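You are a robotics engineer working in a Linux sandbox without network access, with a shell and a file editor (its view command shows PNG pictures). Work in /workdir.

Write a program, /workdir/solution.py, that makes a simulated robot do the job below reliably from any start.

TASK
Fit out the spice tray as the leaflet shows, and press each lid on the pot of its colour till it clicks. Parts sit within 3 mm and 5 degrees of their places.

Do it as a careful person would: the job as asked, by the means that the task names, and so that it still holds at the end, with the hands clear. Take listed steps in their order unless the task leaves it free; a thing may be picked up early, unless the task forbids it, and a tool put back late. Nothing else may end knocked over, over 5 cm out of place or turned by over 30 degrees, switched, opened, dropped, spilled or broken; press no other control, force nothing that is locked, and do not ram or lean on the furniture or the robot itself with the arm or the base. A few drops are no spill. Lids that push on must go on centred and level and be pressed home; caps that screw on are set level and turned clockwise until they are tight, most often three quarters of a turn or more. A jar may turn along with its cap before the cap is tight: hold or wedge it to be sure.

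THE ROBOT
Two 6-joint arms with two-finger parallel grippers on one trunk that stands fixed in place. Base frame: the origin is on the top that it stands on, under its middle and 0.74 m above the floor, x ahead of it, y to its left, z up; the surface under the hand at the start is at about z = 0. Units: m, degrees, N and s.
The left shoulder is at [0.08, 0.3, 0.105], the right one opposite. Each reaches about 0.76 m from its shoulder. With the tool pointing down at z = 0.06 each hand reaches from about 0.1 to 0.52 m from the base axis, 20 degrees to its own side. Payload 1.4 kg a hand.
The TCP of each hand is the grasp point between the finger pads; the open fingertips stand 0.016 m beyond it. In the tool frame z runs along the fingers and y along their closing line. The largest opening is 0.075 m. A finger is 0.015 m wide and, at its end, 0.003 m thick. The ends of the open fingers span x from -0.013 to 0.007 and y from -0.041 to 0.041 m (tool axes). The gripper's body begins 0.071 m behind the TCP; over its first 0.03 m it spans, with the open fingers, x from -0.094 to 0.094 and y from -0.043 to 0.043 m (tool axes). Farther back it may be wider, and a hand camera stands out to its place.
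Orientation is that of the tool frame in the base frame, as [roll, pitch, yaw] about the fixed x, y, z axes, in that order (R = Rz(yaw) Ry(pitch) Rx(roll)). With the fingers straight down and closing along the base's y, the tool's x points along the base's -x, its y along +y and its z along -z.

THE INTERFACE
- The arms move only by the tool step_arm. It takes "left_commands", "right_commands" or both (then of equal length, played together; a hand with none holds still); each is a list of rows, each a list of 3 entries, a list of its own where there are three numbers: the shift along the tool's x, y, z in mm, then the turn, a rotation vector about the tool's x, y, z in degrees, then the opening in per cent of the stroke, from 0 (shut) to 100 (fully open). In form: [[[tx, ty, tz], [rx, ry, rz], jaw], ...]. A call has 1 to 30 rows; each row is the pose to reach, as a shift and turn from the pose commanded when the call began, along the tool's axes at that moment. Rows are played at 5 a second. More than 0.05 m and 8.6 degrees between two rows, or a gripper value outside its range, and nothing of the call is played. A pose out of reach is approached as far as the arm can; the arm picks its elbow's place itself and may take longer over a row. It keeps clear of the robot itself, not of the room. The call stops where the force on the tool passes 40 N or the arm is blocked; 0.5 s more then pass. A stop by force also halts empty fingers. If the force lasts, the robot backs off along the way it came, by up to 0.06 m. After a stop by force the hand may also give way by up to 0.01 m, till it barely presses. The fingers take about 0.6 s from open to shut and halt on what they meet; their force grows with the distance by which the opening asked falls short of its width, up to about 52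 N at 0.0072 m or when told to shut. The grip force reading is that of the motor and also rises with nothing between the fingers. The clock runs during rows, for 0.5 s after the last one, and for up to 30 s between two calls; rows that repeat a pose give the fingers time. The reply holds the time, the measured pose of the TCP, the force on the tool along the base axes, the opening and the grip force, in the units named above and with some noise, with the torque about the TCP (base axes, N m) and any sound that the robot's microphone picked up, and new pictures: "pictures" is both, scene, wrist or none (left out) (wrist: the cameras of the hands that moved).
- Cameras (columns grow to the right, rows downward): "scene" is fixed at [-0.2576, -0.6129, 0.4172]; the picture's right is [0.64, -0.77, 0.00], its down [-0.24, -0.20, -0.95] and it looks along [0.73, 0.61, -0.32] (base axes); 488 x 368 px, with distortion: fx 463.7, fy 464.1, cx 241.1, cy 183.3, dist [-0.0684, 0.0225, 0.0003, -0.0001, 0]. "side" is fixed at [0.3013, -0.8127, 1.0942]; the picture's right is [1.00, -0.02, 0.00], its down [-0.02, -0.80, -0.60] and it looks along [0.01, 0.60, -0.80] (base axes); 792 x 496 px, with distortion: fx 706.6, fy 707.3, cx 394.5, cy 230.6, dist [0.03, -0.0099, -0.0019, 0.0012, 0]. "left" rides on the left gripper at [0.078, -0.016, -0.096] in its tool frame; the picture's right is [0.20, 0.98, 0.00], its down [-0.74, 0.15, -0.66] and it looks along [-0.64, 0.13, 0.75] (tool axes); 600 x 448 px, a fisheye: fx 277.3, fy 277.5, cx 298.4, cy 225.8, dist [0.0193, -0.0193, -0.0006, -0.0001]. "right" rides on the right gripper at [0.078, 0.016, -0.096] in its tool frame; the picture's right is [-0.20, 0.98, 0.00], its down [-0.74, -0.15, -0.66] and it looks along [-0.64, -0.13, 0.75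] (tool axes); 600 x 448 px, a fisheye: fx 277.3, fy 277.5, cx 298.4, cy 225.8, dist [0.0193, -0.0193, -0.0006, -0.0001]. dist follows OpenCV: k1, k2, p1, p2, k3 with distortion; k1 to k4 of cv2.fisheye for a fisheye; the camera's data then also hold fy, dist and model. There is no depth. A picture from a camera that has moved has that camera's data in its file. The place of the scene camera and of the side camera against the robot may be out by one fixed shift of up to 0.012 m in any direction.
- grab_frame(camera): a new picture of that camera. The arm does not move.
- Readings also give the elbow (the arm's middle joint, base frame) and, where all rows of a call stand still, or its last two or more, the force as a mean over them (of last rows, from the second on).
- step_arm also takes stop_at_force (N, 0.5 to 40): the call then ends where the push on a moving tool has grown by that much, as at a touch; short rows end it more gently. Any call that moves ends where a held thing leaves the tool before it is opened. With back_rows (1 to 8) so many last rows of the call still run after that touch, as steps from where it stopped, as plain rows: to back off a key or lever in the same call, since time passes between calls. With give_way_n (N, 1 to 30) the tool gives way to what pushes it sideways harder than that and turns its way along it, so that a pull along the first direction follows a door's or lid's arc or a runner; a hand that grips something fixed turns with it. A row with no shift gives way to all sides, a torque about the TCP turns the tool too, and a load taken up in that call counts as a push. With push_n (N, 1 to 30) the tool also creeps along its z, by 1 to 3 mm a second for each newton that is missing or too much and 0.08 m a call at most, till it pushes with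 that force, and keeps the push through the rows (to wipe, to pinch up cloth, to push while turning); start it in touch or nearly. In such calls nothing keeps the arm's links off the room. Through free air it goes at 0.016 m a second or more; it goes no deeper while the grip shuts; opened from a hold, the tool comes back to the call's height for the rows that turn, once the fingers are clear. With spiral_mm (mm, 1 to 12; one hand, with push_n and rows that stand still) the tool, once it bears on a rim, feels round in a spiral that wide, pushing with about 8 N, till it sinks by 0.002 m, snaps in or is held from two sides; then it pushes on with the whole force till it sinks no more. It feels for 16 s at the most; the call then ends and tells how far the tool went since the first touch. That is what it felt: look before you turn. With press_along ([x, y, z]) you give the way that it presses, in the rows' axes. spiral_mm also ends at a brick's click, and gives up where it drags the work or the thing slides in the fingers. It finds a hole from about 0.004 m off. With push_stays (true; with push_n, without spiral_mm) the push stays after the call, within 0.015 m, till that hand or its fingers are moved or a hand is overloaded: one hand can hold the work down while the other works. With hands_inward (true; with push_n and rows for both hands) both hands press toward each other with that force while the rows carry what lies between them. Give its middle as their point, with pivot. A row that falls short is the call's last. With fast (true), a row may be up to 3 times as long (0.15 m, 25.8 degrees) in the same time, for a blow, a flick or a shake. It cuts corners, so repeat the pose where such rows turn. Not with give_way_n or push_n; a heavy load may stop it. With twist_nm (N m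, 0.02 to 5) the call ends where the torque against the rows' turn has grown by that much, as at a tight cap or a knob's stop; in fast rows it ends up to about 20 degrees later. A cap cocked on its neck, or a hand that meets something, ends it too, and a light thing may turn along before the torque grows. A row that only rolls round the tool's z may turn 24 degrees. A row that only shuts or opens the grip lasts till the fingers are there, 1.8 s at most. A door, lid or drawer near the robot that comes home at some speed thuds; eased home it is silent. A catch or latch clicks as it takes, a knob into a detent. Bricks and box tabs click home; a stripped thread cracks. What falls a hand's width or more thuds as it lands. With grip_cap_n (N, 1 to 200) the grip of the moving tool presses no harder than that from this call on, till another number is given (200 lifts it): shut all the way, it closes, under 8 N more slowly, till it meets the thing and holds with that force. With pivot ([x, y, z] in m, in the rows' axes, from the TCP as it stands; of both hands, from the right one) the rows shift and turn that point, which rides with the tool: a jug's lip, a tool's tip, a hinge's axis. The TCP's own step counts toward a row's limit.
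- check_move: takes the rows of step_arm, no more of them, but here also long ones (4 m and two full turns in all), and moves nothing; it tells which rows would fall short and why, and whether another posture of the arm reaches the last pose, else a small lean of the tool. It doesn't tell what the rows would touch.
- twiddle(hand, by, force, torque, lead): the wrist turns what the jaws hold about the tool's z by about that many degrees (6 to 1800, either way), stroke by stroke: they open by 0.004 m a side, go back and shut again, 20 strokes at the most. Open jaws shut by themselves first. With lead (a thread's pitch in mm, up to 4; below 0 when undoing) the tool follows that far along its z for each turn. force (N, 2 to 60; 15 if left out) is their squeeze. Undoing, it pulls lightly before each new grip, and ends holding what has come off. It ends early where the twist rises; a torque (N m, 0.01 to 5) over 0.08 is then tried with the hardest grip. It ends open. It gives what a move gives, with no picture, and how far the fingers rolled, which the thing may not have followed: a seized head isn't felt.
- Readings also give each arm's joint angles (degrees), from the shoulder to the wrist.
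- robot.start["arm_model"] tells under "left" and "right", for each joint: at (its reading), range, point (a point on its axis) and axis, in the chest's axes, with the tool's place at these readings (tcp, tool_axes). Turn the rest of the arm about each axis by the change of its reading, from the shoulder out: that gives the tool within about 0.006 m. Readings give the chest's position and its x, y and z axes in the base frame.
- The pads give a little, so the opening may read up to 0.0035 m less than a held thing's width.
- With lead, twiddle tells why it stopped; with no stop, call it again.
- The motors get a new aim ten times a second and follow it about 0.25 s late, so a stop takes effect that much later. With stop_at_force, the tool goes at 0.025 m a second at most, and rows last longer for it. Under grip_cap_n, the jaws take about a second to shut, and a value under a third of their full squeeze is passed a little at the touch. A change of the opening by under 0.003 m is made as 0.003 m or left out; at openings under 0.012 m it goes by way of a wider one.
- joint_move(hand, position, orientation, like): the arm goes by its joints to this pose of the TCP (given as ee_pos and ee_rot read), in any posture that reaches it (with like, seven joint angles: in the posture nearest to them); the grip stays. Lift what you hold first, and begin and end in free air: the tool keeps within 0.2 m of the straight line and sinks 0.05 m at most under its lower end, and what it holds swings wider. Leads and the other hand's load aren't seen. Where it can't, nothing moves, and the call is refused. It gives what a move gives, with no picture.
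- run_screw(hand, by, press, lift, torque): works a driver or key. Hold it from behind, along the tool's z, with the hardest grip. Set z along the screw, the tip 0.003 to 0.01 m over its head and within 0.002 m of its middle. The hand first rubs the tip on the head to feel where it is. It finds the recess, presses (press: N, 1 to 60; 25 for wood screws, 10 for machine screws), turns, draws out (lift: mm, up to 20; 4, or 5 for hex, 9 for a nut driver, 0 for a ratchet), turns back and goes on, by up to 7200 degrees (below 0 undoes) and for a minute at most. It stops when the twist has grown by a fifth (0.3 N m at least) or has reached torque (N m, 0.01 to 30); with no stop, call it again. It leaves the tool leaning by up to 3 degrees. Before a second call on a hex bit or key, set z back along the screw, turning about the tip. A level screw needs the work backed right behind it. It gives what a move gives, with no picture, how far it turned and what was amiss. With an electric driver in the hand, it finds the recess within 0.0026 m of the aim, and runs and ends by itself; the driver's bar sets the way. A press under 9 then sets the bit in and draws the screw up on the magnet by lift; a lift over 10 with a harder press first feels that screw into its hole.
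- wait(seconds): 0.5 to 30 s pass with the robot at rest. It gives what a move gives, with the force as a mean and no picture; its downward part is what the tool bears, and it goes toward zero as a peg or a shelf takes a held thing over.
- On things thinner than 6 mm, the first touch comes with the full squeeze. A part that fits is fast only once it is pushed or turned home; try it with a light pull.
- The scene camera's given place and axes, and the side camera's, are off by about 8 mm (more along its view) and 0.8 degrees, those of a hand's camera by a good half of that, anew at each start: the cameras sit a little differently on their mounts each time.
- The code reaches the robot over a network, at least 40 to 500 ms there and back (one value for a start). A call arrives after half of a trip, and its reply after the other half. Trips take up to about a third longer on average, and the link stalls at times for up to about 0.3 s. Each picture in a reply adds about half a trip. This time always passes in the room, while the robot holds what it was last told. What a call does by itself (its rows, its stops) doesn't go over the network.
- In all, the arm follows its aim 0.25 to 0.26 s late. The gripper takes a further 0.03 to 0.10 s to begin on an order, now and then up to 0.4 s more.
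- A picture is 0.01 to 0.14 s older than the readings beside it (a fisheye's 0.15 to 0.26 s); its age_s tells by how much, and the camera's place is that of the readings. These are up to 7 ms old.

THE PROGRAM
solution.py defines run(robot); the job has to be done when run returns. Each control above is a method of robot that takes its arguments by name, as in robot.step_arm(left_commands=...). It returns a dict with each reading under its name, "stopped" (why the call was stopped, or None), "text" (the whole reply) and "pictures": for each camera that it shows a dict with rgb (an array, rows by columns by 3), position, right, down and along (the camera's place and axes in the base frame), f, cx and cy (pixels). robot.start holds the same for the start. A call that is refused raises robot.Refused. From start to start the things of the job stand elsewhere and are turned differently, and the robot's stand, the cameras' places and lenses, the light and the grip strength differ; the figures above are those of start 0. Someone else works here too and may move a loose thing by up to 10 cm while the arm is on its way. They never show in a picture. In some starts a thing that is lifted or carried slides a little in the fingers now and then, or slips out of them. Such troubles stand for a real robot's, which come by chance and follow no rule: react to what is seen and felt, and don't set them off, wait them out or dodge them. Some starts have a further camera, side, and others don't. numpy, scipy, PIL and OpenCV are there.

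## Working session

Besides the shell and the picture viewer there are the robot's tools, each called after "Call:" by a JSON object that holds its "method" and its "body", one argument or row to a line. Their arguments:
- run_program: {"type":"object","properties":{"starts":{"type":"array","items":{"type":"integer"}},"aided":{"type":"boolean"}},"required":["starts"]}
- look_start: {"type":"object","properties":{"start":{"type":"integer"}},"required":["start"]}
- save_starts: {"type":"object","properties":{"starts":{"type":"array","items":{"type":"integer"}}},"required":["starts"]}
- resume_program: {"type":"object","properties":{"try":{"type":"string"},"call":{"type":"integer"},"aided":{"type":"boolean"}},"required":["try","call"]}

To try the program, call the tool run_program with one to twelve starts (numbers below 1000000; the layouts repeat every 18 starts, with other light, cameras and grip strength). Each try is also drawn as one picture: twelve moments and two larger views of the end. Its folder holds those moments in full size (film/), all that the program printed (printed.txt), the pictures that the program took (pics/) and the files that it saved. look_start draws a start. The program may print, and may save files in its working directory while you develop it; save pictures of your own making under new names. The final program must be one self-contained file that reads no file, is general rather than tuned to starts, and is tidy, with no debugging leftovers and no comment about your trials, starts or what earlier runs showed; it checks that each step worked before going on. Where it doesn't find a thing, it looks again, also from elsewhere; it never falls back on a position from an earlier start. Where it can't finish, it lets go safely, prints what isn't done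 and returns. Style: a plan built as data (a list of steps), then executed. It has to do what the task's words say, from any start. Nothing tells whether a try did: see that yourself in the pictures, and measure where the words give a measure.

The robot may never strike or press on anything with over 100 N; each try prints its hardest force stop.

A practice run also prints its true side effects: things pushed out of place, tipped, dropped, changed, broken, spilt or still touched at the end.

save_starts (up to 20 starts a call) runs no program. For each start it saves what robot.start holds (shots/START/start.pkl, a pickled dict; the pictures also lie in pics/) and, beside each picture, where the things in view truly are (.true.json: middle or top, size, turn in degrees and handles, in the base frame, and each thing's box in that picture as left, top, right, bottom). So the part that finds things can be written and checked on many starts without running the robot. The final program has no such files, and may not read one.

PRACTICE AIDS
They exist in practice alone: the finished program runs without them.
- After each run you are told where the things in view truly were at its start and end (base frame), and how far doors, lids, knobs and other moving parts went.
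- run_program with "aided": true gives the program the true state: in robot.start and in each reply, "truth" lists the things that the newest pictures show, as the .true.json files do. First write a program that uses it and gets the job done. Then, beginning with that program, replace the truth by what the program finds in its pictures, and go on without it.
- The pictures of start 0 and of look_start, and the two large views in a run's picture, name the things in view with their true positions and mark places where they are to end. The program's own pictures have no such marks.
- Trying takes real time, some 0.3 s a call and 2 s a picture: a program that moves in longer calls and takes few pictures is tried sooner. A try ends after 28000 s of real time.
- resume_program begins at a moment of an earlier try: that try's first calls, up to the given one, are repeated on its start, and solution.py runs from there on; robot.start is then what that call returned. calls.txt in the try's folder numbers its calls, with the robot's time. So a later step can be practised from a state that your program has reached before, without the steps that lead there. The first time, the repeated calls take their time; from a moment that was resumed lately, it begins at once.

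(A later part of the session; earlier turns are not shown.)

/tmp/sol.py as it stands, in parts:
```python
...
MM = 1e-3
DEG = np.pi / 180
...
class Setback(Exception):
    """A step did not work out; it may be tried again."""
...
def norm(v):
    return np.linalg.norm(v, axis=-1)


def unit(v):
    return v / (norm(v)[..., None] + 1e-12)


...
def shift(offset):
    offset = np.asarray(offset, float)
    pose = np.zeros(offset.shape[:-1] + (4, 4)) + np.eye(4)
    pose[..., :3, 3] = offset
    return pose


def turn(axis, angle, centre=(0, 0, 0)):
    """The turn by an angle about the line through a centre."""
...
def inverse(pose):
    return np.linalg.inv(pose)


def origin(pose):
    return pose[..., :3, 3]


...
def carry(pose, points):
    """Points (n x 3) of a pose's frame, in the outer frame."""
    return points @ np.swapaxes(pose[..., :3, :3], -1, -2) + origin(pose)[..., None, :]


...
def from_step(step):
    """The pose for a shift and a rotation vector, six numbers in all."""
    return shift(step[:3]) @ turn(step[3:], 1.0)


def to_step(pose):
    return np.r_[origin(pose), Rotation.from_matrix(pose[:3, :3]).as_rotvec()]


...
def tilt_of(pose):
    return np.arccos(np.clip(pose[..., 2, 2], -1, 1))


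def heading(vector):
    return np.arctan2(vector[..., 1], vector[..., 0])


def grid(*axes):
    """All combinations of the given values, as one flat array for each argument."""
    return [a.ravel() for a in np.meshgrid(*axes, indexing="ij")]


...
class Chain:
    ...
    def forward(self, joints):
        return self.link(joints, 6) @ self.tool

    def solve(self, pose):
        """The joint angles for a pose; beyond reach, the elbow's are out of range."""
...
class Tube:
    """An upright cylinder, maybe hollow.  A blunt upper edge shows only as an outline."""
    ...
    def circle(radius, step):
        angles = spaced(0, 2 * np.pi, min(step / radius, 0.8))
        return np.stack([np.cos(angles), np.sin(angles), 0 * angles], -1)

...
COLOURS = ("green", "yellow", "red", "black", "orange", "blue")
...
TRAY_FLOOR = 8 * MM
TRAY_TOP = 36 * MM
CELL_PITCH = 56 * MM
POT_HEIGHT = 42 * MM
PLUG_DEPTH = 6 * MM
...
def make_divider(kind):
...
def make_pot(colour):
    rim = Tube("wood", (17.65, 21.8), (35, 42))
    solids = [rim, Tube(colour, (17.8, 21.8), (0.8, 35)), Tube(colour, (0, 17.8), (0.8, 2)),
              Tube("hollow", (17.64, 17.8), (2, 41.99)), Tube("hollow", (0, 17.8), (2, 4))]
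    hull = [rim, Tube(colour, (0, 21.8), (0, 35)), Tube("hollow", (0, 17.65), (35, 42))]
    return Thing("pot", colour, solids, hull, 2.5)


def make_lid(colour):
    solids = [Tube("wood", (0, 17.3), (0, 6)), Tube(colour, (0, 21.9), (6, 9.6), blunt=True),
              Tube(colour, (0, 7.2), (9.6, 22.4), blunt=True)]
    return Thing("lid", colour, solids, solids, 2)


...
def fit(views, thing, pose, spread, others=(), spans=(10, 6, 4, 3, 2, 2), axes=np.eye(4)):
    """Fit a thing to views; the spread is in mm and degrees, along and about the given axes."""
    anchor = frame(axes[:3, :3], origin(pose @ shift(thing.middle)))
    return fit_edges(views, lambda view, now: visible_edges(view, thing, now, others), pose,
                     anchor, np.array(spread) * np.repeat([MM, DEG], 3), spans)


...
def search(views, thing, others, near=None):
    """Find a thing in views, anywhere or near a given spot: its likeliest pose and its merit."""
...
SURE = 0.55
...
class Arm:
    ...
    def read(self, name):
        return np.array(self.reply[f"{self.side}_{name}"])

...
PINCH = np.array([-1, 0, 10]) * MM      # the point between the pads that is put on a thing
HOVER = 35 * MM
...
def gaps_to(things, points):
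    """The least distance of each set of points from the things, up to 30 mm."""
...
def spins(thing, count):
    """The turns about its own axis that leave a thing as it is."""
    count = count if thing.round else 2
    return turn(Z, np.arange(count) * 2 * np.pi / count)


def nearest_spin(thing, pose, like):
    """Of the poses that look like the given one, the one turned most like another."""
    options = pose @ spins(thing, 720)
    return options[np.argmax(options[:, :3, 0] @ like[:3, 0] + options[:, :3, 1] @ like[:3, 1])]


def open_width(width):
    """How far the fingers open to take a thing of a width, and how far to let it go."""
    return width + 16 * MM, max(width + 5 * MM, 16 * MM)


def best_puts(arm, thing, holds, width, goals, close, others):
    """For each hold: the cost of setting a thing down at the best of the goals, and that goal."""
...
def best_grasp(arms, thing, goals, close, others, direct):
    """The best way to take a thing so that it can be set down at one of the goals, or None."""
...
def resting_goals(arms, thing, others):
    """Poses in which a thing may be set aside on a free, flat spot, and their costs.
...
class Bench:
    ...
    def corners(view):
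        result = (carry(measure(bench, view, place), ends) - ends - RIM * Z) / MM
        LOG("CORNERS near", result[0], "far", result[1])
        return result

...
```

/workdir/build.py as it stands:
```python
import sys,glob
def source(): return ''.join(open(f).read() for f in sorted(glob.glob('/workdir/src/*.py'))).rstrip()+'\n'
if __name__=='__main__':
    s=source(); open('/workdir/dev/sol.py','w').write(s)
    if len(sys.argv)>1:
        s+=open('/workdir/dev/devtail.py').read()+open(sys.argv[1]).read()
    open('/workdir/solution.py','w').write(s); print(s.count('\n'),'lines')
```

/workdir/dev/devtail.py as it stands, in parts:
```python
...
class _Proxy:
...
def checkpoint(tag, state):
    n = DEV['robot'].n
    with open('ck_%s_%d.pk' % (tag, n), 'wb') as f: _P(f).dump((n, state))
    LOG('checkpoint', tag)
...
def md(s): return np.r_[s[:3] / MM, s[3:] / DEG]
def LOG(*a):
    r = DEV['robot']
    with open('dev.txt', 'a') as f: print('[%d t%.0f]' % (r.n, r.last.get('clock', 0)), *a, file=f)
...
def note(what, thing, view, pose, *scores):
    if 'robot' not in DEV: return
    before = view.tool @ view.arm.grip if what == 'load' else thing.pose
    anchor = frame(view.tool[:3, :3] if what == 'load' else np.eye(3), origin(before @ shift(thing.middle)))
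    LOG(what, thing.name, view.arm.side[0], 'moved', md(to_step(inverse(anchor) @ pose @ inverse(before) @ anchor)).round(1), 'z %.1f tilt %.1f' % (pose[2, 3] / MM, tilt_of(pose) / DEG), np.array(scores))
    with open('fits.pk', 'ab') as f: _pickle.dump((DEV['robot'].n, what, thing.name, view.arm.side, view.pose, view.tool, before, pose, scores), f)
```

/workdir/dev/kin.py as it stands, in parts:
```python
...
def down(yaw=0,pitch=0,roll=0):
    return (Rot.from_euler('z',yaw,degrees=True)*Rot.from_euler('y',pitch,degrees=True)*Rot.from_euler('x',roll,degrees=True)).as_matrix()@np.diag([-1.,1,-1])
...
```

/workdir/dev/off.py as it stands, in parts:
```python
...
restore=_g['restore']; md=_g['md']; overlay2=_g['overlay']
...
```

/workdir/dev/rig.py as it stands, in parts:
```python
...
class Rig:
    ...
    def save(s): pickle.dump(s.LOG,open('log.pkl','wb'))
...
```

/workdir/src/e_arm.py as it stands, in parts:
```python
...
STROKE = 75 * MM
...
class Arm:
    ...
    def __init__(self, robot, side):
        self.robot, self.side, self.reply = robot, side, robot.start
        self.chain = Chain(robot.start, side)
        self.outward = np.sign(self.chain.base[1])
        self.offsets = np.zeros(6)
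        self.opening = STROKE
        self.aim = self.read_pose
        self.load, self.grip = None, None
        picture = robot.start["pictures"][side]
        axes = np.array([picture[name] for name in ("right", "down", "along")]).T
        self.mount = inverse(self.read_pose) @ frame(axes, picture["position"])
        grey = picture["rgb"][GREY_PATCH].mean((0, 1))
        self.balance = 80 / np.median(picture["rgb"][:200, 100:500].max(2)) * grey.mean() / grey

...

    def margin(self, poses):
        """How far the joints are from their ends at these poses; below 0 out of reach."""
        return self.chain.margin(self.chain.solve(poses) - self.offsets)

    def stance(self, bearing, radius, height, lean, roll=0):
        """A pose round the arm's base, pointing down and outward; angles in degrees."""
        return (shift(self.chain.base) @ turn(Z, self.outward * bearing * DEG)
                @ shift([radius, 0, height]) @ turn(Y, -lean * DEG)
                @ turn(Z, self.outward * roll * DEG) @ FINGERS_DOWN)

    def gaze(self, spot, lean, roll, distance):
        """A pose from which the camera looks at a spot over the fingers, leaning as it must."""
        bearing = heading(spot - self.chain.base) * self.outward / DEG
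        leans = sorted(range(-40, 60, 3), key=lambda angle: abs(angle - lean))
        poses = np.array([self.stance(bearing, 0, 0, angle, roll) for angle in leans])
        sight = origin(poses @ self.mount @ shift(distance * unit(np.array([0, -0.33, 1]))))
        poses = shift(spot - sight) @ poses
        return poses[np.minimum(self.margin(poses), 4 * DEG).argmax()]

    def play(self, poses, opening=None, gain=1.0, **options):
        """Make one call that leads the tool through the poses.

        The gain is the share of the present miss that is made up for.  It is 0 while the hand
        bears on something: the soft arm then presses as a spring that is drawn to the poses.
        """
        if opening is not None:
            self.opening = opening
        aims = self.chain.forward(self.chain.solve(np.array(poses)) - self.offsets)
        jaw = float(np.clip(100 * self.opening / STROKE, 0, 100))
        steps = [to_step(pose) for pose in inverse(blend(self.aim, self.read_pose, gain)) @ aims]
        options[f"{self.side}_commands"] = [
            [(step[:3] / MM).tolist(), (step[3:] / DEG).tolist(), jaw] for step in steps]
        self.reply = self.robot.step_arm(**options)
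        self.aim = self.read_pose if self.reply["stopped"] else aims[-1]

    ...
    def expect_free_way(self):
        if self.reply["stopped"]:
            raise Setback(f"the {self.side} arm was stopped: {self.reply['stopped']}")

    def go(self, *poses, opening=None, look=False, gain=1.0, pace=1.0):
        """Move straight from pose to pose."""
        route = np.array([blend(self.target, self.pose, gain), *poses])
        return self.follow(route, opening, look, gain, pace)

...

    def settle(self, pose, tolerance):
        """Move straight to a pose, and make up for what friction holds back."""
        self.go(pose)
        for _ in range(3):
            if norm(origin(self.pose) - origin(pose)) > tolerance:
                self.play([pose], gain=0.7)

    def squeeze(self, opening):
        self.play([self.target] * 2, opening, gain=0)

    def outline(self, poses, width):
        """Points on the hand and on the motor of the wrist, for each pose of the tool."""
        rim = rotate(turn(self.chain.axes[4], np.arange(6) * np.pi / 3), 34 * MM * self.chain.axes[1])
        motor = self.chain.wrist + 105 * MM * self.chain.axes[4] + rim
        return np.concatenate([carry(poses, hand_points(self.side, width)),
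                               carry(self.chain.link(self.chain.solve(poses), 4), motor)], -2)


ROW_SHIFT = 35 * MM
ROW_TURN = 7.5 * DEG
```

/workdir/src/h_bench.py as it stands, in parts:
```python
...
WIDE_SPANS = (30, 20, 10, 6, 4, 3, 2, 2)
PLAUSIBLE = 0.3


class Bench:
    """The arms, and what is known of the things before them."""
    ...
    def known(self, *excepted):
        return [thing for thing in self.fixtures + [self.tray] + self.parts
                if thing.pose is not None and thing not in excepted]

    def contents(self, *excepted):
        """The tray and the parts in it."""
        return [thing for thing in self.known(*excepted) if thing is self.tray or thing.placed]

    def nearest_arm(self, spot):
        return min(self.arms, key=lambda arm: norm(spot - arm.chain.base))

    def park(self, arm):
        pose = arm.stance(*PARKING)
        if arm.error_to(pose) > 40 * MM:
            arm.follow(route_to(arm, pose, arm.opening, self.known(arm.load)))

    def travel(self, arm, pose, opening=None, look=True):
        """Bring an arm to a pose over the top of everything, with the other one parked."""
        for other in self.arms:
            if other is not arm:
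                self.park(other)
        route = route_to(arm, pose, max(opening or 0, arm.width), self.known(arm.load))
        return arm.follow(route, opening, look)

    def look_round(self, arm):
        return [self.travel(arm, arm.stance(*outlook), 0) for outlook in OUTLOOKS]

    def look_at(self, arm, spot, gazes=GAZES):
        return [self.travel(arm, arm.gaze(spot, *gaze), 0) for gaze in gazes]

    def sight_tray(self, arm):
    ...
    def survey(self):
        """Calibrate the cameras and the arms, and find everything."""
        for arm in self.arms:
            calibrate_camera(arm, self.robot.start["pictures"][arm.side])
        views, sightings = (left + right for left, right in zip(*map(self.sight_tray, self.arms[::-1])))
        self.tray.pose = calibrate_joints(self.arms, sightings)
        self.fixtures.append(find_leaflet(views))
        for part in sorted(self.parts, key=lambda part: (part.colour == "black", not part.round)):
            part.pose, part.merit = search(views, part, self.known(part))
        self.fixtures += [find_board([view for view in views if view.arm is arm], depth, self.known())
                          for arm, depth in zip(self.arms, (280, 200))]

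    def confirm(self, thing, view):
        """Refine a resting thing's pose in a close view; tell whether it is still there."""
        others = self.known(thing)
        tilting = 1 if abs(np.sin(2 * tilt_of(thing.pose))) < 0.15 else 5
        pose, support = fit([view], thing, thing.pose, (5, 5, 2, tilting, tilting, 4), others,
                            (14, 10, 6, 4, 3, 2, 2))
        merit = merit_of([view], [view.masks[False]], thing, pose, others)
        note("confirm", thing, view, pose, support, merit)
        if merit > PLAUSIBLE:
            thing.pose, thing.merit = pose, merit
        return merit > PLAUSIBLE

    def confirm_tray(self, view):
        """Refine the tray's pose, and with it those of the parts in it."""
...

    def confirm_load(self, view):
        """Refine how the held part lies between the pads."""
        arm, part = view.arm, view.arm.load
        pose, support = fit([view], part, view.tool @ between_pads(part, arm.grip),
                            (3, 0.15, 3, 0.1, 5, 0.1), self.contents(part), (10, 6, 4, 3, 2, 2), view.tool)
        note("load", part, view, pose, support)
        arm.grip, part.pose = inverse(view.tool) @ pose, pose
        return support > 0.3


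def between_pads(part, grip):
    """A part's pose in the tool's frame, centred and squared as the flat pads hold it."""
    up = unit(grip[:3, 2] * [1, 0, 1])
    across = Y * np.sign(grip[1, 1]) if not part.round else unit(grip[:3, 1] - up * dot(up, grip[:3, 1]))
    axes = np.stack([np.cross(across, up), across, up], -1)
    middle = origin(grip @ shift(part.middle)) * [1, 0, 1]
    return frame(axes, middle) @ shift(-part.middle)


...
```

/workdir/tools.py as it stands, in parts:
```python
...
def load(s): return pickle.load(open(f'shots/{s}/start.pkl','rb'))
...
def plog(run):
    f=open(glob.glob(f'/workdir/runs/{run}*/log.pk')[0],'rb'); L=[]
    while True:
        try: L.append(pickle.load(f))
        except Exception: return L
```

```bash
cd /workdir && cat > dev/t_fric.py <<'E'
from off import *
R={'left':[],'right':[]}
for run,ck in (('019',('018','h1')),('021',('019','s9')),('023',('021','h10'))):
    bench=restore(*ck)[0]; L=plog(run)
    for arm in bench.arms:
        aim=arm.aim; arm.reply=L[0][2]; q0=arm.joints
        for i,(name,kw,r) in enumerate(L):
            k=arm.side+'_commands'
            if k not in kw: continue
            A=np.array([aim]+[aim@from_step(np.r_[np.array(s[0])*MM,np.array(s[1])*DEG]) for s in kw[k]]); aim=A[-1]; arm.reply=r
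            Q=arm.chain.solve(A); q=arm.joints
            if norm(arm.read('contact_force'))<2.8 and not (run=='019' and arm.side=='left' and (i<17 or 23<i<38)) and norm(origin(aim)-origin(arm.pose))<.02: R[arm.side].append((Q[-1]-q,q-q0,Q[-1]-Q[max(0,len(Q)-5)],len(Q),q,i))
            q0=q
for side in ('right',):
    E,M,Lm,N,q=(np.array([r[k] for r in R[side]]) for k in range(5)); E/=DEG;M/=DEG;Lm/=DEG
    im=np.full((800,1200,3),255,np.uint8)
    for j in range(6):
        ox,oy=200+400*(j%3),200+400*(j//3); cv2.line(im,(ox-190,oy),(ox+190,oy),(0,0,0)); cv2.line(im,(ox,oy-190),(ox,oy+190),(0,0,0))
        for t in (-1,-.5,.5,1): cv2.line(im,(ox-190,int(oy-150*t)),(ox+190,int(oy-150*t)),(220,220,220))
        for e,m,l,n in zip(E[:,j],M[:,j],Lm[:,j],N): cv2.circle(im,(int(ox+38*np.arcsinh(m*2)),int(oy-150*e)),3,(255,0,0) if l>0 else (0,0,255),-1 if n>5 else 1)
    Image.fromarray(im).save('pics/m.png'); print(len(E))
E
python dev/t_fric.py
```

```text
120
```

View /workdir/pics/m.png

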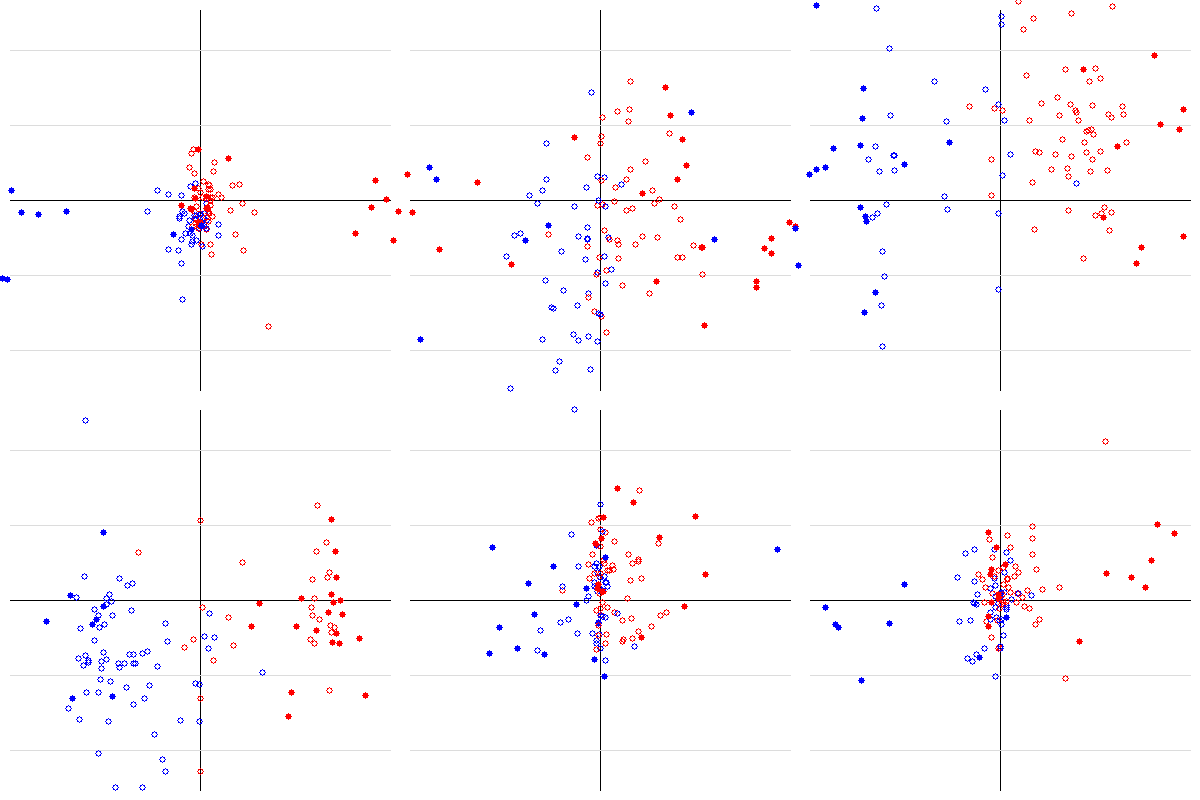

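```bash
cd /workdir
python - <<'E'
s=open('src/e_arm.py').read()
s=s.replace('''        self.load, self.grip = None, None
''','''        self.load, self.grip, self.span = None, None, 0.0     # a held part, its pose and its width
''')
i=s.index('    def gaze('); j=s.index('    def play(')
s=s[:i]+'''    def gazes(self, spot, leans, roll, distance):
        """For each lean, the pose from which the camera looks at a spot over the fingers."""
        bearing = heading(spot - self.chain.base) * self.outward / DEG
        poses = np.array([self.stance(bearing, 0, 0, lean, roll) for lean in leans])
        sight = origin(poses @ self.mount @ shift(distance * unit(np.array([0, -0.33, 1]))))
        return shift(spot - sight) @ poses

    def loaded(self, pose, force, point):
        """The pose to draw the tool to, so that it stays at a pose and pushes at a point."""
        joints = self.chain.solve(pose)
        nudges = self.chain.forward(joints + 1e-4 * np.eye(6)) @ inverse(pose)
        levers = (carry(nudges, point[None])[:, 0] - point) / 1e-4
        limits = self.chain.range.T + self.offsets + [[DEG], [-DEG]]
        return self.chain.forward(np.clip(joints + levers @ force / STIFFNESS, *limits))

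'''+s[j:]
i=s.index('    def settle('); j=s.index('    def squeeze(')
s=s[:i]+'''    def look(self):
        return self.go(self.target, look=True, gain=0)

    def settle(self, pose, tolerance, point=0 * Z):
        """Move to a pose, and nudge on against friction till a point of the tool is near its place."""
        self.go(pose, pace=0.3)
        for _ in range(8):
            if norm(origin((self.pose - pose) @ shift(point)) * [1, 1, 0.6]) > tolerance:
                self.play([pose], gain=0.6)
                self.expect_free_way()

'''+s[j:]
s=s.replace('ROW_TURN = 7.5 * DEG\n','ROW_TURN = 7.5 * DEG\nSTIFFNESS = np.array([75, 75, 75, 10, 10, 10])      # of the joints, in N m a radian\n')
open('src/e_arm.py','w').write(s)

s=open('src/h_bench.py').read()
s=s.replace('''        return [self.travel(arm, arm.gaze(spot, *gaze), 0) for gaze in gazes]
''','''        views, leans = [], np.arange(-30, 60, 3)
        for lean, roll, distance in gazes:
            poses = arm.gazes(spot, leans, roll, distance)
            clear = gaps_to(self.known(arm.load), arm.outline(poses, 0)) > 20 * MM
            usable = clear & (arm.margin(poses) > 4 * DEG)
            if usable.any():
                views.append(self.travel(arm, poses[usable][abs(leans - lean)[usable].argmin()], 0))
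        return views
''')
i=s.index('        for part in sorted(self.parts'); j=s.index('        self.fixtures += [find_board')
s=s[:i]+'        self.take_stock(views)\n'+s[j:]
i=s.index('    def confirm(self')
s=s[:i]+'''    def take_stock(self, views):
        """Find anew all parts that are not yet in their places."""
        loose = [part for part in self.parts if not part.placed]
        for part in loose:
            part.pose = None
        for part in sorted(loose, key=lambda part: (part.colour == "black", not part.round)):
            part.pose, part.merit = search(views, part, self.known(part))
            note("stock", part, views[0], part.pose, part.merit)

    def find(self, part):
        """Look for a part round where it was last seen, and failing that everywhere."""
        for _ in range(2):
            views = []
            if part.pose is not None:
                spot = part.centre * [1, 1, 0] + 25 * MM * Z
                views = self.look_at(self.nearest_arm(spot), spot)
            if views:
                pose, merit = search(views, part, self.known(part))
                note("find", part, views[0], pose, merit)
                if merit > PLAUSIBLE:
                    part.pose, part.merit = pose, max(merit, SURE)
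                    return
            self.take_stock(views + [view for arm in self.arms for view in self.look_round(arm)])
        raise Setback(f"the {part.name} is not in sight")

'''+s[i:]
i=s.index('    def confirm_load(self'); j=s.index('def between_pads')
s=s[:i]+'''    def confirm_placed(self, part, view):
        """Refine where a pot or a lid stands in the tray, at the height that it has there."""
        pose, support = fit([view], part, part.pose, (2, 2, 0.1, 0.1, 0.1, 0.1), self.known(part),
                            (8, 6, 4, 3, 2, 2), self.tray.pose)
        note("placed", part, view, pose, support)
        if support > 0.4:
            part.pose = pose
        return support > 0.4

    def confirm_load(self, view):
        """Refine how the held part lies between the pads, where it may have slid or turned."""
        arm, part = view.arm, view.arm.load
        if not arm.holds():
            return False
        fits = []
        for x, z, pitch in SLIPS:
            slip = shift([x * MM, 0, z * MM]) @ turn(Y, pitch * DEG, PINCH)
            fits.append(fit([view], part, view.tool @ slip @ between_pads(part, arm.grip),
                            (3, 0.15, 3, 0.1, 5, 0.1), self.contents(part), (10, 6, 4, 3, 2, 2), view.tool))
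            if fits[-1][1] > 0.6:
                break
        pose, support = max(fits, key=lambda result: result[1])
        note("load", part, view, pose, support, len(fits))
        if support > 0.35:
            arm.grip, part.pose = inverse(view.tool) @ pose, pose
        return support > 0.35


'''+s[j:]
s=s.replace('PLAUSIBLE = 0.3\n','''PLAUSIBLE = 0.3
# Ways in which a held part may have slid (along the tool's x and z, in mm) and turned (degrees).
SLIPS = ((0, 0, 0), (0, 6, 0), (0, 0, 12), (0, 0, -12), (7, 3, 0), (-7, 3, 0), (0, 3, 25), (0, 3, -25))
''')
open('src/h_bench.py','w').write(s)
s=open('src/e_arm.py').read()
s=s.replace('''    def margin(self, poses):''','''    def holds(self):
        """Whether the fingers stand as far apart as the held part is wide."""
        return self.width > 1.5 * MM and -4 * MM < self.width - self.span < 2.5 * MM

    def margin(self, poses):''')
open('src/e_arm.py','w').write(s)
s=open('dev/devtail.py').read()
s=s.replace("    if 'robot' not in DEV: return\n","""    if 'robot' not in DEV: return
    if what in ('stock', 'find'):
        LOG(what, thing.name, None if pose is None else (origin(pose @ shift(thing.middle)) / MM).round(0), None if pose is None else 'tilt %.0f' % (tilt_of(pose) / DEG), np.array(scores)); return
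""")
open('dev/devtail.py','w').write(s)
E
cat > src/i_skills.py <<'E'
# ---------------------------------------------------------------- moving parts

DIRECT_COST = 12        # the cost above which a part is first stood up on a free spot


def lift(arm, height=HOVER, opening=None):
    """Raise the hand straight up, or else back it off along its fingers; return the view."""
    pose = shift(height * Z) @ arm.pose
    if arm.margin(pose) < 0:
        pose = arm.pose @ shift(-height * Z)
    return arm.go(pose, opening=opening, look=True)


def take(bench, part, grasp):
    """Pick a part up, steering by the camera."""
    arm, pose = grasp.arm, grasp.pose
    view = bench.travel(arm, pose @ grasp.hold @ shift(-HOVER * Z), open_width(grasp.width)[0])
    for height in (15 * MM, 0):
        if not bench.confirm(part, view):
            part.merit = 0
            raise Setback(f"the {part.name} is not where it was")
        pose = nearest_spin(part, part.pose, pose)
        if height:
            view = arm.go(pose @ grasp.hold @ shift(-height * Z), look=True)
    arm.settle(pose @ grasp.hold, 1.5 * MM, PINCH)
    grip = between_pads(part, inverse(arm.pose) @ pose)
    arm.squeeze(0)
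    LOG("grasp miss", md(to_step(grip @ grasp.hold)), "width", arm.width, arm.read("grip_force"))
    part.placed, part.merit = False, 0
    arm.load, arm.grip, arm.span = part, grip, grasp.width
    if not arm.holds():
        release(arm)
        raise Setback(f"the fingers missed the {part.name}")
    if not bench.confirm_load(lift(arm)):
        raise Setback(f"the {part.name} is not in the hand")
    return arm


def release(arm):
    arm.squeeze(max(open_width(arm.span)[1], arm.width + 5 * MM))
    arm.load.pose = arm.pose @ arm.grip
    arm.load = None


def surroundings(bench, part):
    """The things that the hand has to come close to in the tray, and all the others."""
    close = [bench.tray] + [other for other in bench.parts if other.placed and not other.round]
    return close, bench.known(part, *close)


def goals_of(bench, step):
    poses = bench.tray.pose @ step.place @ spins(step.part, 36)
    return poses, np.zeros(len(poses))


def set_aside(bench, arm):
    """Put the held part down on a free spot, as nearly upright as the hold allows."""
    part, others = arm.load, bench.known(arm.load)
    goals = resting_goals(bench.arms, part, others)
    (cost,), (goal,) = best_puts(arm, part, inverse(arm.grip)[None], arm.span, goals, [], others)
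    LOG("aside", cost, origin(goal) / MM, tilt_of(goal) / DEG)
    if cost == np.inf:
        raise Setback(f"there is no way to put the {part.name} down")
    if not bench.confirm_load(bench.travel(arm, shift(HOVER * Z) @ goal @ inverse(arm.grip))) and not arm.holds():
        raise Setback(f"the {part.name} has slipped")
    arm.go(goal @ inverse(arm.grip), pace=0.3)
    arm.go(arm.loaded(arm.target, -1.5 * Z, part.centre), gain=0, pace=0.3)
    release(arm)
    arm.go(arm.pose @ shift(-HOVER * Z), opening=STROKE)


def fetch(bench, step):
    """Get a part into a hand that can bring it to its place; stand it elsewhere first if need be."""
    part = step.part
    for _ in range(4):
        if part.merit < SURE:
            bench.find(part)
        close, others = surroundings(bench, part)
        grasp = best_grasp(bench.arms, part, goals_of(bench, step), close, others, True)
        LOG("plan", part.name, grasp and (grasp.arm.side, round(grasp.cost, 1)))
        if grasp and grasp.cost < DIRECT_COST:
            return take(bench, part, grasp)
        goals = resting_goals(bench.arms, part, close + others)
        detour = best_grasp(bench.arms, part, goals, [], close + others, False)
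        LOG("detour", part.name, detour and (detour.arm.side, round(detour.cost, 1), detour.width))
        if not detour:
            break
        set_aside(bench, take(bench, part, detour))
    part.merit = 0
    raise Setback(f"the {part.name} cannot be grasped")


def bring(bench, step):
    """Hold a part over its place; return the arm and the place, turned as suits the hold."""
    arm = next((arm for arm in bench.arms if arm.load is step.part), None) or fetch(bench, step)
    (cost,), (goal,) = best_puts(arm, step.part, inverse(arm.grip)[None], arm.span,
                                 goals_of(bench, step), *surroundings(bench, step.part))
    LOG("put", cost)
    if cost == np.inf:
        set_aside(bench, arm)
        raise Setback(f"the {step.part.name} is not held as it has to be")
    place = inverse(bench.tray.pose) @ goal
    measure(bench, bench.travel(arm, shift((HOVER + 5 * MM) * Z) @ goal @ inverse(arm.grip)), place)
    return arm, place


def measure(bench, view, place):
    """The pose of the held part against its place, from one view of both."""
    if not bench.confirm_load(view):
        raise Setback(f"the {view.arm.load.name} has slipped")
    if not bench.confirm_tray(view):
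        bench.tray.merit = 0
        raise Setback("the tray is not where it was")
    miss = inverse(bench.tray.pose @ place) @ view.arm.load.pose
    LOG("measure", md(to_step(miss)), "F", view.arm.read("contact_force"))
    return miss


def over(bench, arm, place, height):
    """The tool's pose that has the held part at a height over its place."""
    return bench.tray.pose @ place @ shift(height * Z) @ inverse(arm.grip)


def steer(bench, arm, place, height):
    """Move the held part to a height over its place; return the view from there."""
    view = arm.go(over(bench, arm, place, height), look=True, pace=0.3)
    measure(bench, view, place)
    return view


def align(bench, arm, place, height, tolerance):
    """Hold the part still at a height over its place; tell whether it is seen to be centred."""
    for _ in range(4):
        arm.settle(over(bench, arm, place, height), 0.7 * tolerance, origin(arm.grip))
        miss = origin(measure(bench, arm.look(), place)) - height * Z
        if norm(miss * [1, 1, 0.5]) < tolerance:
            return True
    return False


def press(arm, pose, force, pace=0.2):
    """Push the held part straight down with a force; the pose is the tool's where it comes to bear."""
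    arm.go(arm.loaded(pose, -force * Z, origin(pose @ shift(PINCH))), gain=0, pace=pace)
    LOG("press", force, arm.read("contact_force"), "snap" in arm.reply["text"], md(to_step(inverse(pose) @ arm.pose)))


def leave(bench, arm, place):
    """Let the held part go at its place, and return the view from above it."""
    part = arm.load
    release(arm)
    part.pose = bench.tray.pose @ place
    part.placed = True
    view = lift(arm)
    bench.confirm_tray(view)
    return view


# ---------------------------------------------------------------- dividers

CREEP = 0.03
RIM = TRAY_TOP - TRAY_FLOOR
SWEEPS = (10, 10, 16, 16, 22, 22)       # how far the soft arm is drawn aside to feel for a groove, in mm


def slot(bench, step):
    """Slide a divider's far end into its groove, swing the near end into its own, push it down."""
    part = step.part
    arm, place = bring(bench, step)
    half = part.corners[:, 0].max()
    ends = np.array([-half * X, half * X])

    def slanted(ahead, far, near, sway=0.0, swing=0.0):
        """The tool's pose with the lower corners so far over the rim (all in mm)."""
        corner = shift(half * X + RIM * Z + np.array([ahead, sway, far]) * MM)
        angles = np.arcsin(np.array([-swing, near - far]) * MM / (2 * half))
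        return (bench.tray.pose @ place @ corner @ turn(Z, angles[0]) @ turn(Y, angles[1])
                @ shift(-half * X) @ inverse(arm.grip))

    def move(*poses, gain=0.0, pace=CREEP):
        """Move, and return how far the near and the far corner are from their grooves' mouths (mm)."""
        miss = measure(bench, arm.go(*poses, look=True, gain=gain, pace=pace), place)
        near, far = (carry(miss, ends) - ends - RIM * Z) / MM
        far[0] -= far[2] * miss[0, 2]
        LOG("CORNERS near", near, "far", far)
        return near, far

    move(slanted(-10, 4, 26), slanted(-10, -7, 15), gain=1, pace=0.3)
    near, far = move(slanted(2, -7, 15), gain=0.7, pace=2 * CREEP)
    sweeps = list(SWEEPS)
    while far[0] < -2.5 or far[2] > -2:
        if not sweeps:
            raise Setback(f"the far end of the {part.name} does not find its groove")
        near, far = move(slanted(2, -7, 15, -np.sign(far[1]) * sweeps.pop(0)), slanted(2, -7, 15))
    near, far = move(slanted(5, -7, 3), pace=0.3)
    near, far = move(slanted(4, -8, -7), pace=2 * CREEP)
    sweeps = list(SWEEPS)
    while near[2] > -3:
        if not sweeps or abs(near[1]) > 12:
            raise Setback(f"the near end of the {part.name} does not find its groove")
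        near, far = move(slanted(4, -8, -7, 0, -np.sign(near[1]) * sweeps.pop(0)), slanted(4, -8, -7))
    arm.go(slanted(0, -14, -14), gain=0, pace=0.1)
    for force in (7, 11, 15):
        home = over(bench, arm, place, 0)
        press(arm, home, force, 0.1)
        bench.confirm_tray(arm.look())
        LOG("DEPTH", (inverse(bench.tray.pose @ place) @ arm.load.pose)[2, 3] / MM)
        if (inverse(bench.tray.pose @ place) @ arm.load.pose)[2, 3] < 2 * MM:
            break
        arm.go(*shift(8 * MM * Tube.circle(1, 1)) @ arm.target, arm.target, gain=0, pace=0.2)
    press(arm, home, 0, 0.5)
    view = leave(bench, arm, place)
    part.pose, support = fit([view], part, part.pose, (0.3, 0.3, 5, 0.3, 3, 0.2), bench.known(part),
                             (14, 10, 6, 4, 3, 2, 2), part.pose)
    note("seated", part, view, part.pose, support)
    proud = carry(inverse(bench.tray.pose @ place) @ part.pose, ends)[:, 2].max()
    LOG("SEATED", proud / MM, support)
    if support < 0.4 or proud > 3 * MM:
        part.placed = False
        raise Setback(f"the {part.name} is not fully down")
    part.pose = bench.tray.pose @ place


# ---------------------------------------------------------------- pots and lids

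CLEAR = 1.5 * MM        # how far over the tray's floor a pot is centred and let go


def stand(bench, step):
    """Lower a pot into the middle of its cell."""
    pot = step.part
    arm, place = bring(bench, step)
    for height in (RIM + 3 * MM, 12 * MM):
        steer(bench, arm, place, height)
    align(bench, arm, place, CLEAR, 1.3 * MM)
    if not bench.confirm_placed(pot, leave(bench, arm, place)):
        pot.placed = False
        raise Setback(f"the {pot.name} does not stand in its cell")
    LOG("STOOD", origin(inverse(bench.tray.pose @ step.place) @ pot.pose) / MM)


def cap(bench, step):
    """Set a lid on its pot, press it till it clicks, and leave both in the middle of the cell."""
    lid, pot = step.part, step.base
    arm, place = bring(bench, step)
    if not bench.confirm_placed(pot, steer(bench, arm, place, 28 * MM)):
        raise Setback(f"the {pot.name} is not seen in its cell")
    seat = shift(origin(inverse(bench.tray.pose) @ pot.pose - place) * [1, 1, 0]) @ place
    LOG("POT", origin(seat - place) / MM)
    steer(bench, arm, seat, 16 * MM)
    align(bench, arm, seat, PLUG_DEPTH + 3 * MM, 1.2 * MM)
    home = shift(-(PLUG_DEPTH + 3 * MM) * Z) @ arm.target
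    press(arm, home, 2, 0.1)
    if measure(bench, arm.look(), seat)[2, 3] > 0.7 * PLUG_DEPTH:
        raise Setback(f"the {lid.name} has not gone into its pot")
    for force in (20, 27, 34):
        press(arm, home, force)
        if "snap" in arm.reply["text"]:
            break
    else:
        raise Setback(f"the {lid.name} has not clicked")
    press(arm, home, 0, 0.5)
    if norm(origin(measure(bench, arm.look(), place))[:2]) > 1.3 * MM:
        align(bench, arm, place, CLEAR, 1.3 * MM)
    bench.confirm_placed(lid, leave(bench, arm, place))
    pot.pose = lid.pose @ shift((PLUG_DEPTH - POT_HEIGHT) * Z)
    LOG("CAPPED", origin(inverse(bench.tray.pose @ step.place) @ lid.pose) / MM)


# ---------------------------------------------------------------- setbacks

def recover(bench):
    """Get the hands up and clear, and note a part that has left them as lost."""
    for arm in bench.arms:
        if arm.load and arm.width < 1.5 * MM:
            arm.load.pose, arm.load = arm.pose @ arm.grip, None
        if origin(arm.pose)[2] < 0.1:
            view = lift(arm)
            if arm.load and not bench.confirm_load(view):
                set_aside(bench, arm)


E
cat > src/j_plan.py <<'E'
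# ---------------------------------------------------------------- the job

TRIES = 6


@dataclass
class Step:
    skill: callable
    part: Thing
    place: np.ndarray       # the part's pose in the tray's frame
    base: Thing = None      # the pot that a lid goes on


def make_plan():
    """The steps of the leaflet, in its order."""
    plan = [Step(slot, make_divider("long divider"), shift(TRAY_FLOOR * Z))]
    plan += [Step(slot, make_divider("short divider"),
                  shift([x * CELL_PITCH, 0, TRAY_FLOOR]) @ turn(Z, 90 * DEG)) for x in (0.5, -0.5)]
    pots = [Step(stand, make_pot(colour), shift([x * CELL_PITCH, y * CELL_PITCH, TRAY_FLOOR]))
            for colour, y, x in zip(COLOURS, *grid((0.5, -0.5), (1, 0, -1)))]
    lids = [Step(cap, make_lid(pot.part.colour), pot.place @ shift((POT_HEIGHT - PLUG_DEPTH) * Z), pot.part)
            for pot in pots]
    return plan + pots + lids


def persist(bench, action, *arguments):
    """Do an action; after a setback, recover and do it again."""
    for attempt in range(TRIES):
        try:
            if attempt:
                recover(bench)
            return action(*arguments)
        except (Setback, bench.robot.Refused) as setback:
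            print(f"setback: {setback}")
            LOG("SETBACK", setback)
    raise Setback("the tries are used up")


def run(robot):
    plan = make_plan()
    bench = Bench(robot, [step.part for step in plan])
    try:
        persist(bench, bench.survey)
        for step in plan:
            MARK(bench, plan, step)
            persist(bench, step.skill, bench, step)
    except Setback:
        print("not done:", ", ".join(part.name for part in bench.parts if not part.placed))
    for arm in bench.arms:
        bench.park(arm)
E
cat >> dev/devtail.py <<'E'
def MARK(bench, plan, step):
    if 'robot' in DEV: checkpoint('s%d' % [s is step for s in plan].index(True), (bench, plan))
def carry_on(robot, run, k, stop=15):
    robot = _Proxy(robot); bench, plan = restore(run, 's%d' % k); new = make_plan()
    for i, (a, b) in enumerate(zip(plan, new)): a.skill, a.place, a.base = b.skill, b.place, plan[i - 6].part if i > 8 else None
    for a in bench.arms: a.span = getattr(a, 'span', 0)
    for step in plan[k:stop]:
        MARK(bench, plan, step); persist(bench, step.skill, bench, step)
    for arm in bench.arms: bench.park(arm)
_run = run
def run(robot): _run(_Proxy(robot))
E
echo "" > dev/x_full.py
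cat > dev/x_a.py <<'E'
def run(robot): carry_on(robot,'019',9)
E
python build.py dev/x_a.py
```

```text
1778 lines
```

Call:
{"method": "resume_program", "body": {
  "try": "019_start0",
  "call": 153
}}

```text
start 0: the program ran to its end; ended at 620 s after 170 calls; force stops 0; side effects: none; picture: runs/024_start0/film.png
truly, at the start (base frame, m): spice tray middle [0.348, -0.04, 0.018], turned -90.0 degrees; long divider middle [0.446, 0.205, 0.032], turned -90.0 degrees; short divider middle [0.403, 0.205, 0.032], turned -90.0 degrees; short divider middle [0.489, 0.205, 0.032], turned -90.0 degrees; red spice pot middle [0.332, -0.187, 0.039], turned 176.0 degrees; yellow spice pot middle [0.489, -0.358, 0.039], turned 177.0 degrees; green spice pot middle [0.235, -0.241, 0.021], turned 114.0 degrees; blue spice pot middle [0.347, -0.399, 0.039], turned 8.0 degrees; orange spice pot middle [0.3, -0.338, 0.039], turned 162.0 degrees; black spice pot middle [0.373, -0.248, 0.039], turned -83.0 degrees; red pot lid middle [0.348, 0.091, 0.03], turned 81.0 degrees; yellow pot lid middle [0.231, 0.095, 0.03], turned 169.0 degrees; green pot lid middle [0.465, 0.056, 0.012], turned -142.0 degrees; blue pot lid middle [0.369, 0.311, 0.03], turned -132.0 degrees; orange pot lid middle [0.27, 0.297, 0.03], turned -104.0 degrees; black pot lid middle [0.236, 0.217, 0.03], turned 63.0 degrees
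truly, at the end (base frame, m): spice tray middle [0.352, -0.04, 0.018], turned -90.0 degrees; long divider middle [0.353, -0.04, 0.022], turned -90.0 degrees; short divider middle [0.353, -0.068, 0.022], turned 0.0 degrees; short divider middle [0.352, -0.012, 0.022], turned 0.0 degrees; red spice pot middle [0.381, 0.016, 0.029], turned -143.0 degrees; yellow spice pot middle [0.381, -0.04, 0.029], turned -112.0 degrees; green spice pot middle [0.381, -0.095, 0.029], turned 124.0 degrees; blue spice pot middle [0.326, 0.016, 0.029], turned 67.0 degrees; orange spice pot middle [0.324, -0.039, 0.029], turned -53.0 degrees; black spice pot middle [0.327, -0.095, 0.029], turned -69.0 degrees; red pot lid middle [0.381, 0.016, 0.056], turned 74.0 degrees; yellow pot lid middle [0.381, -0.04, 0.056], turned 147.0 degrees; green pot lid middle [0.381, -0.095, 0.056], turned -168.0 degrees; blue pot lid middle [0.326, 0.016, 0.056], turned 174.0 degrees; orange pot lid middle [0.324, -0.039, 0.056], turned -156.0 degrees; black pot lid middle [0.327, -0.095, 0.056], turned 49.0 degrees
```

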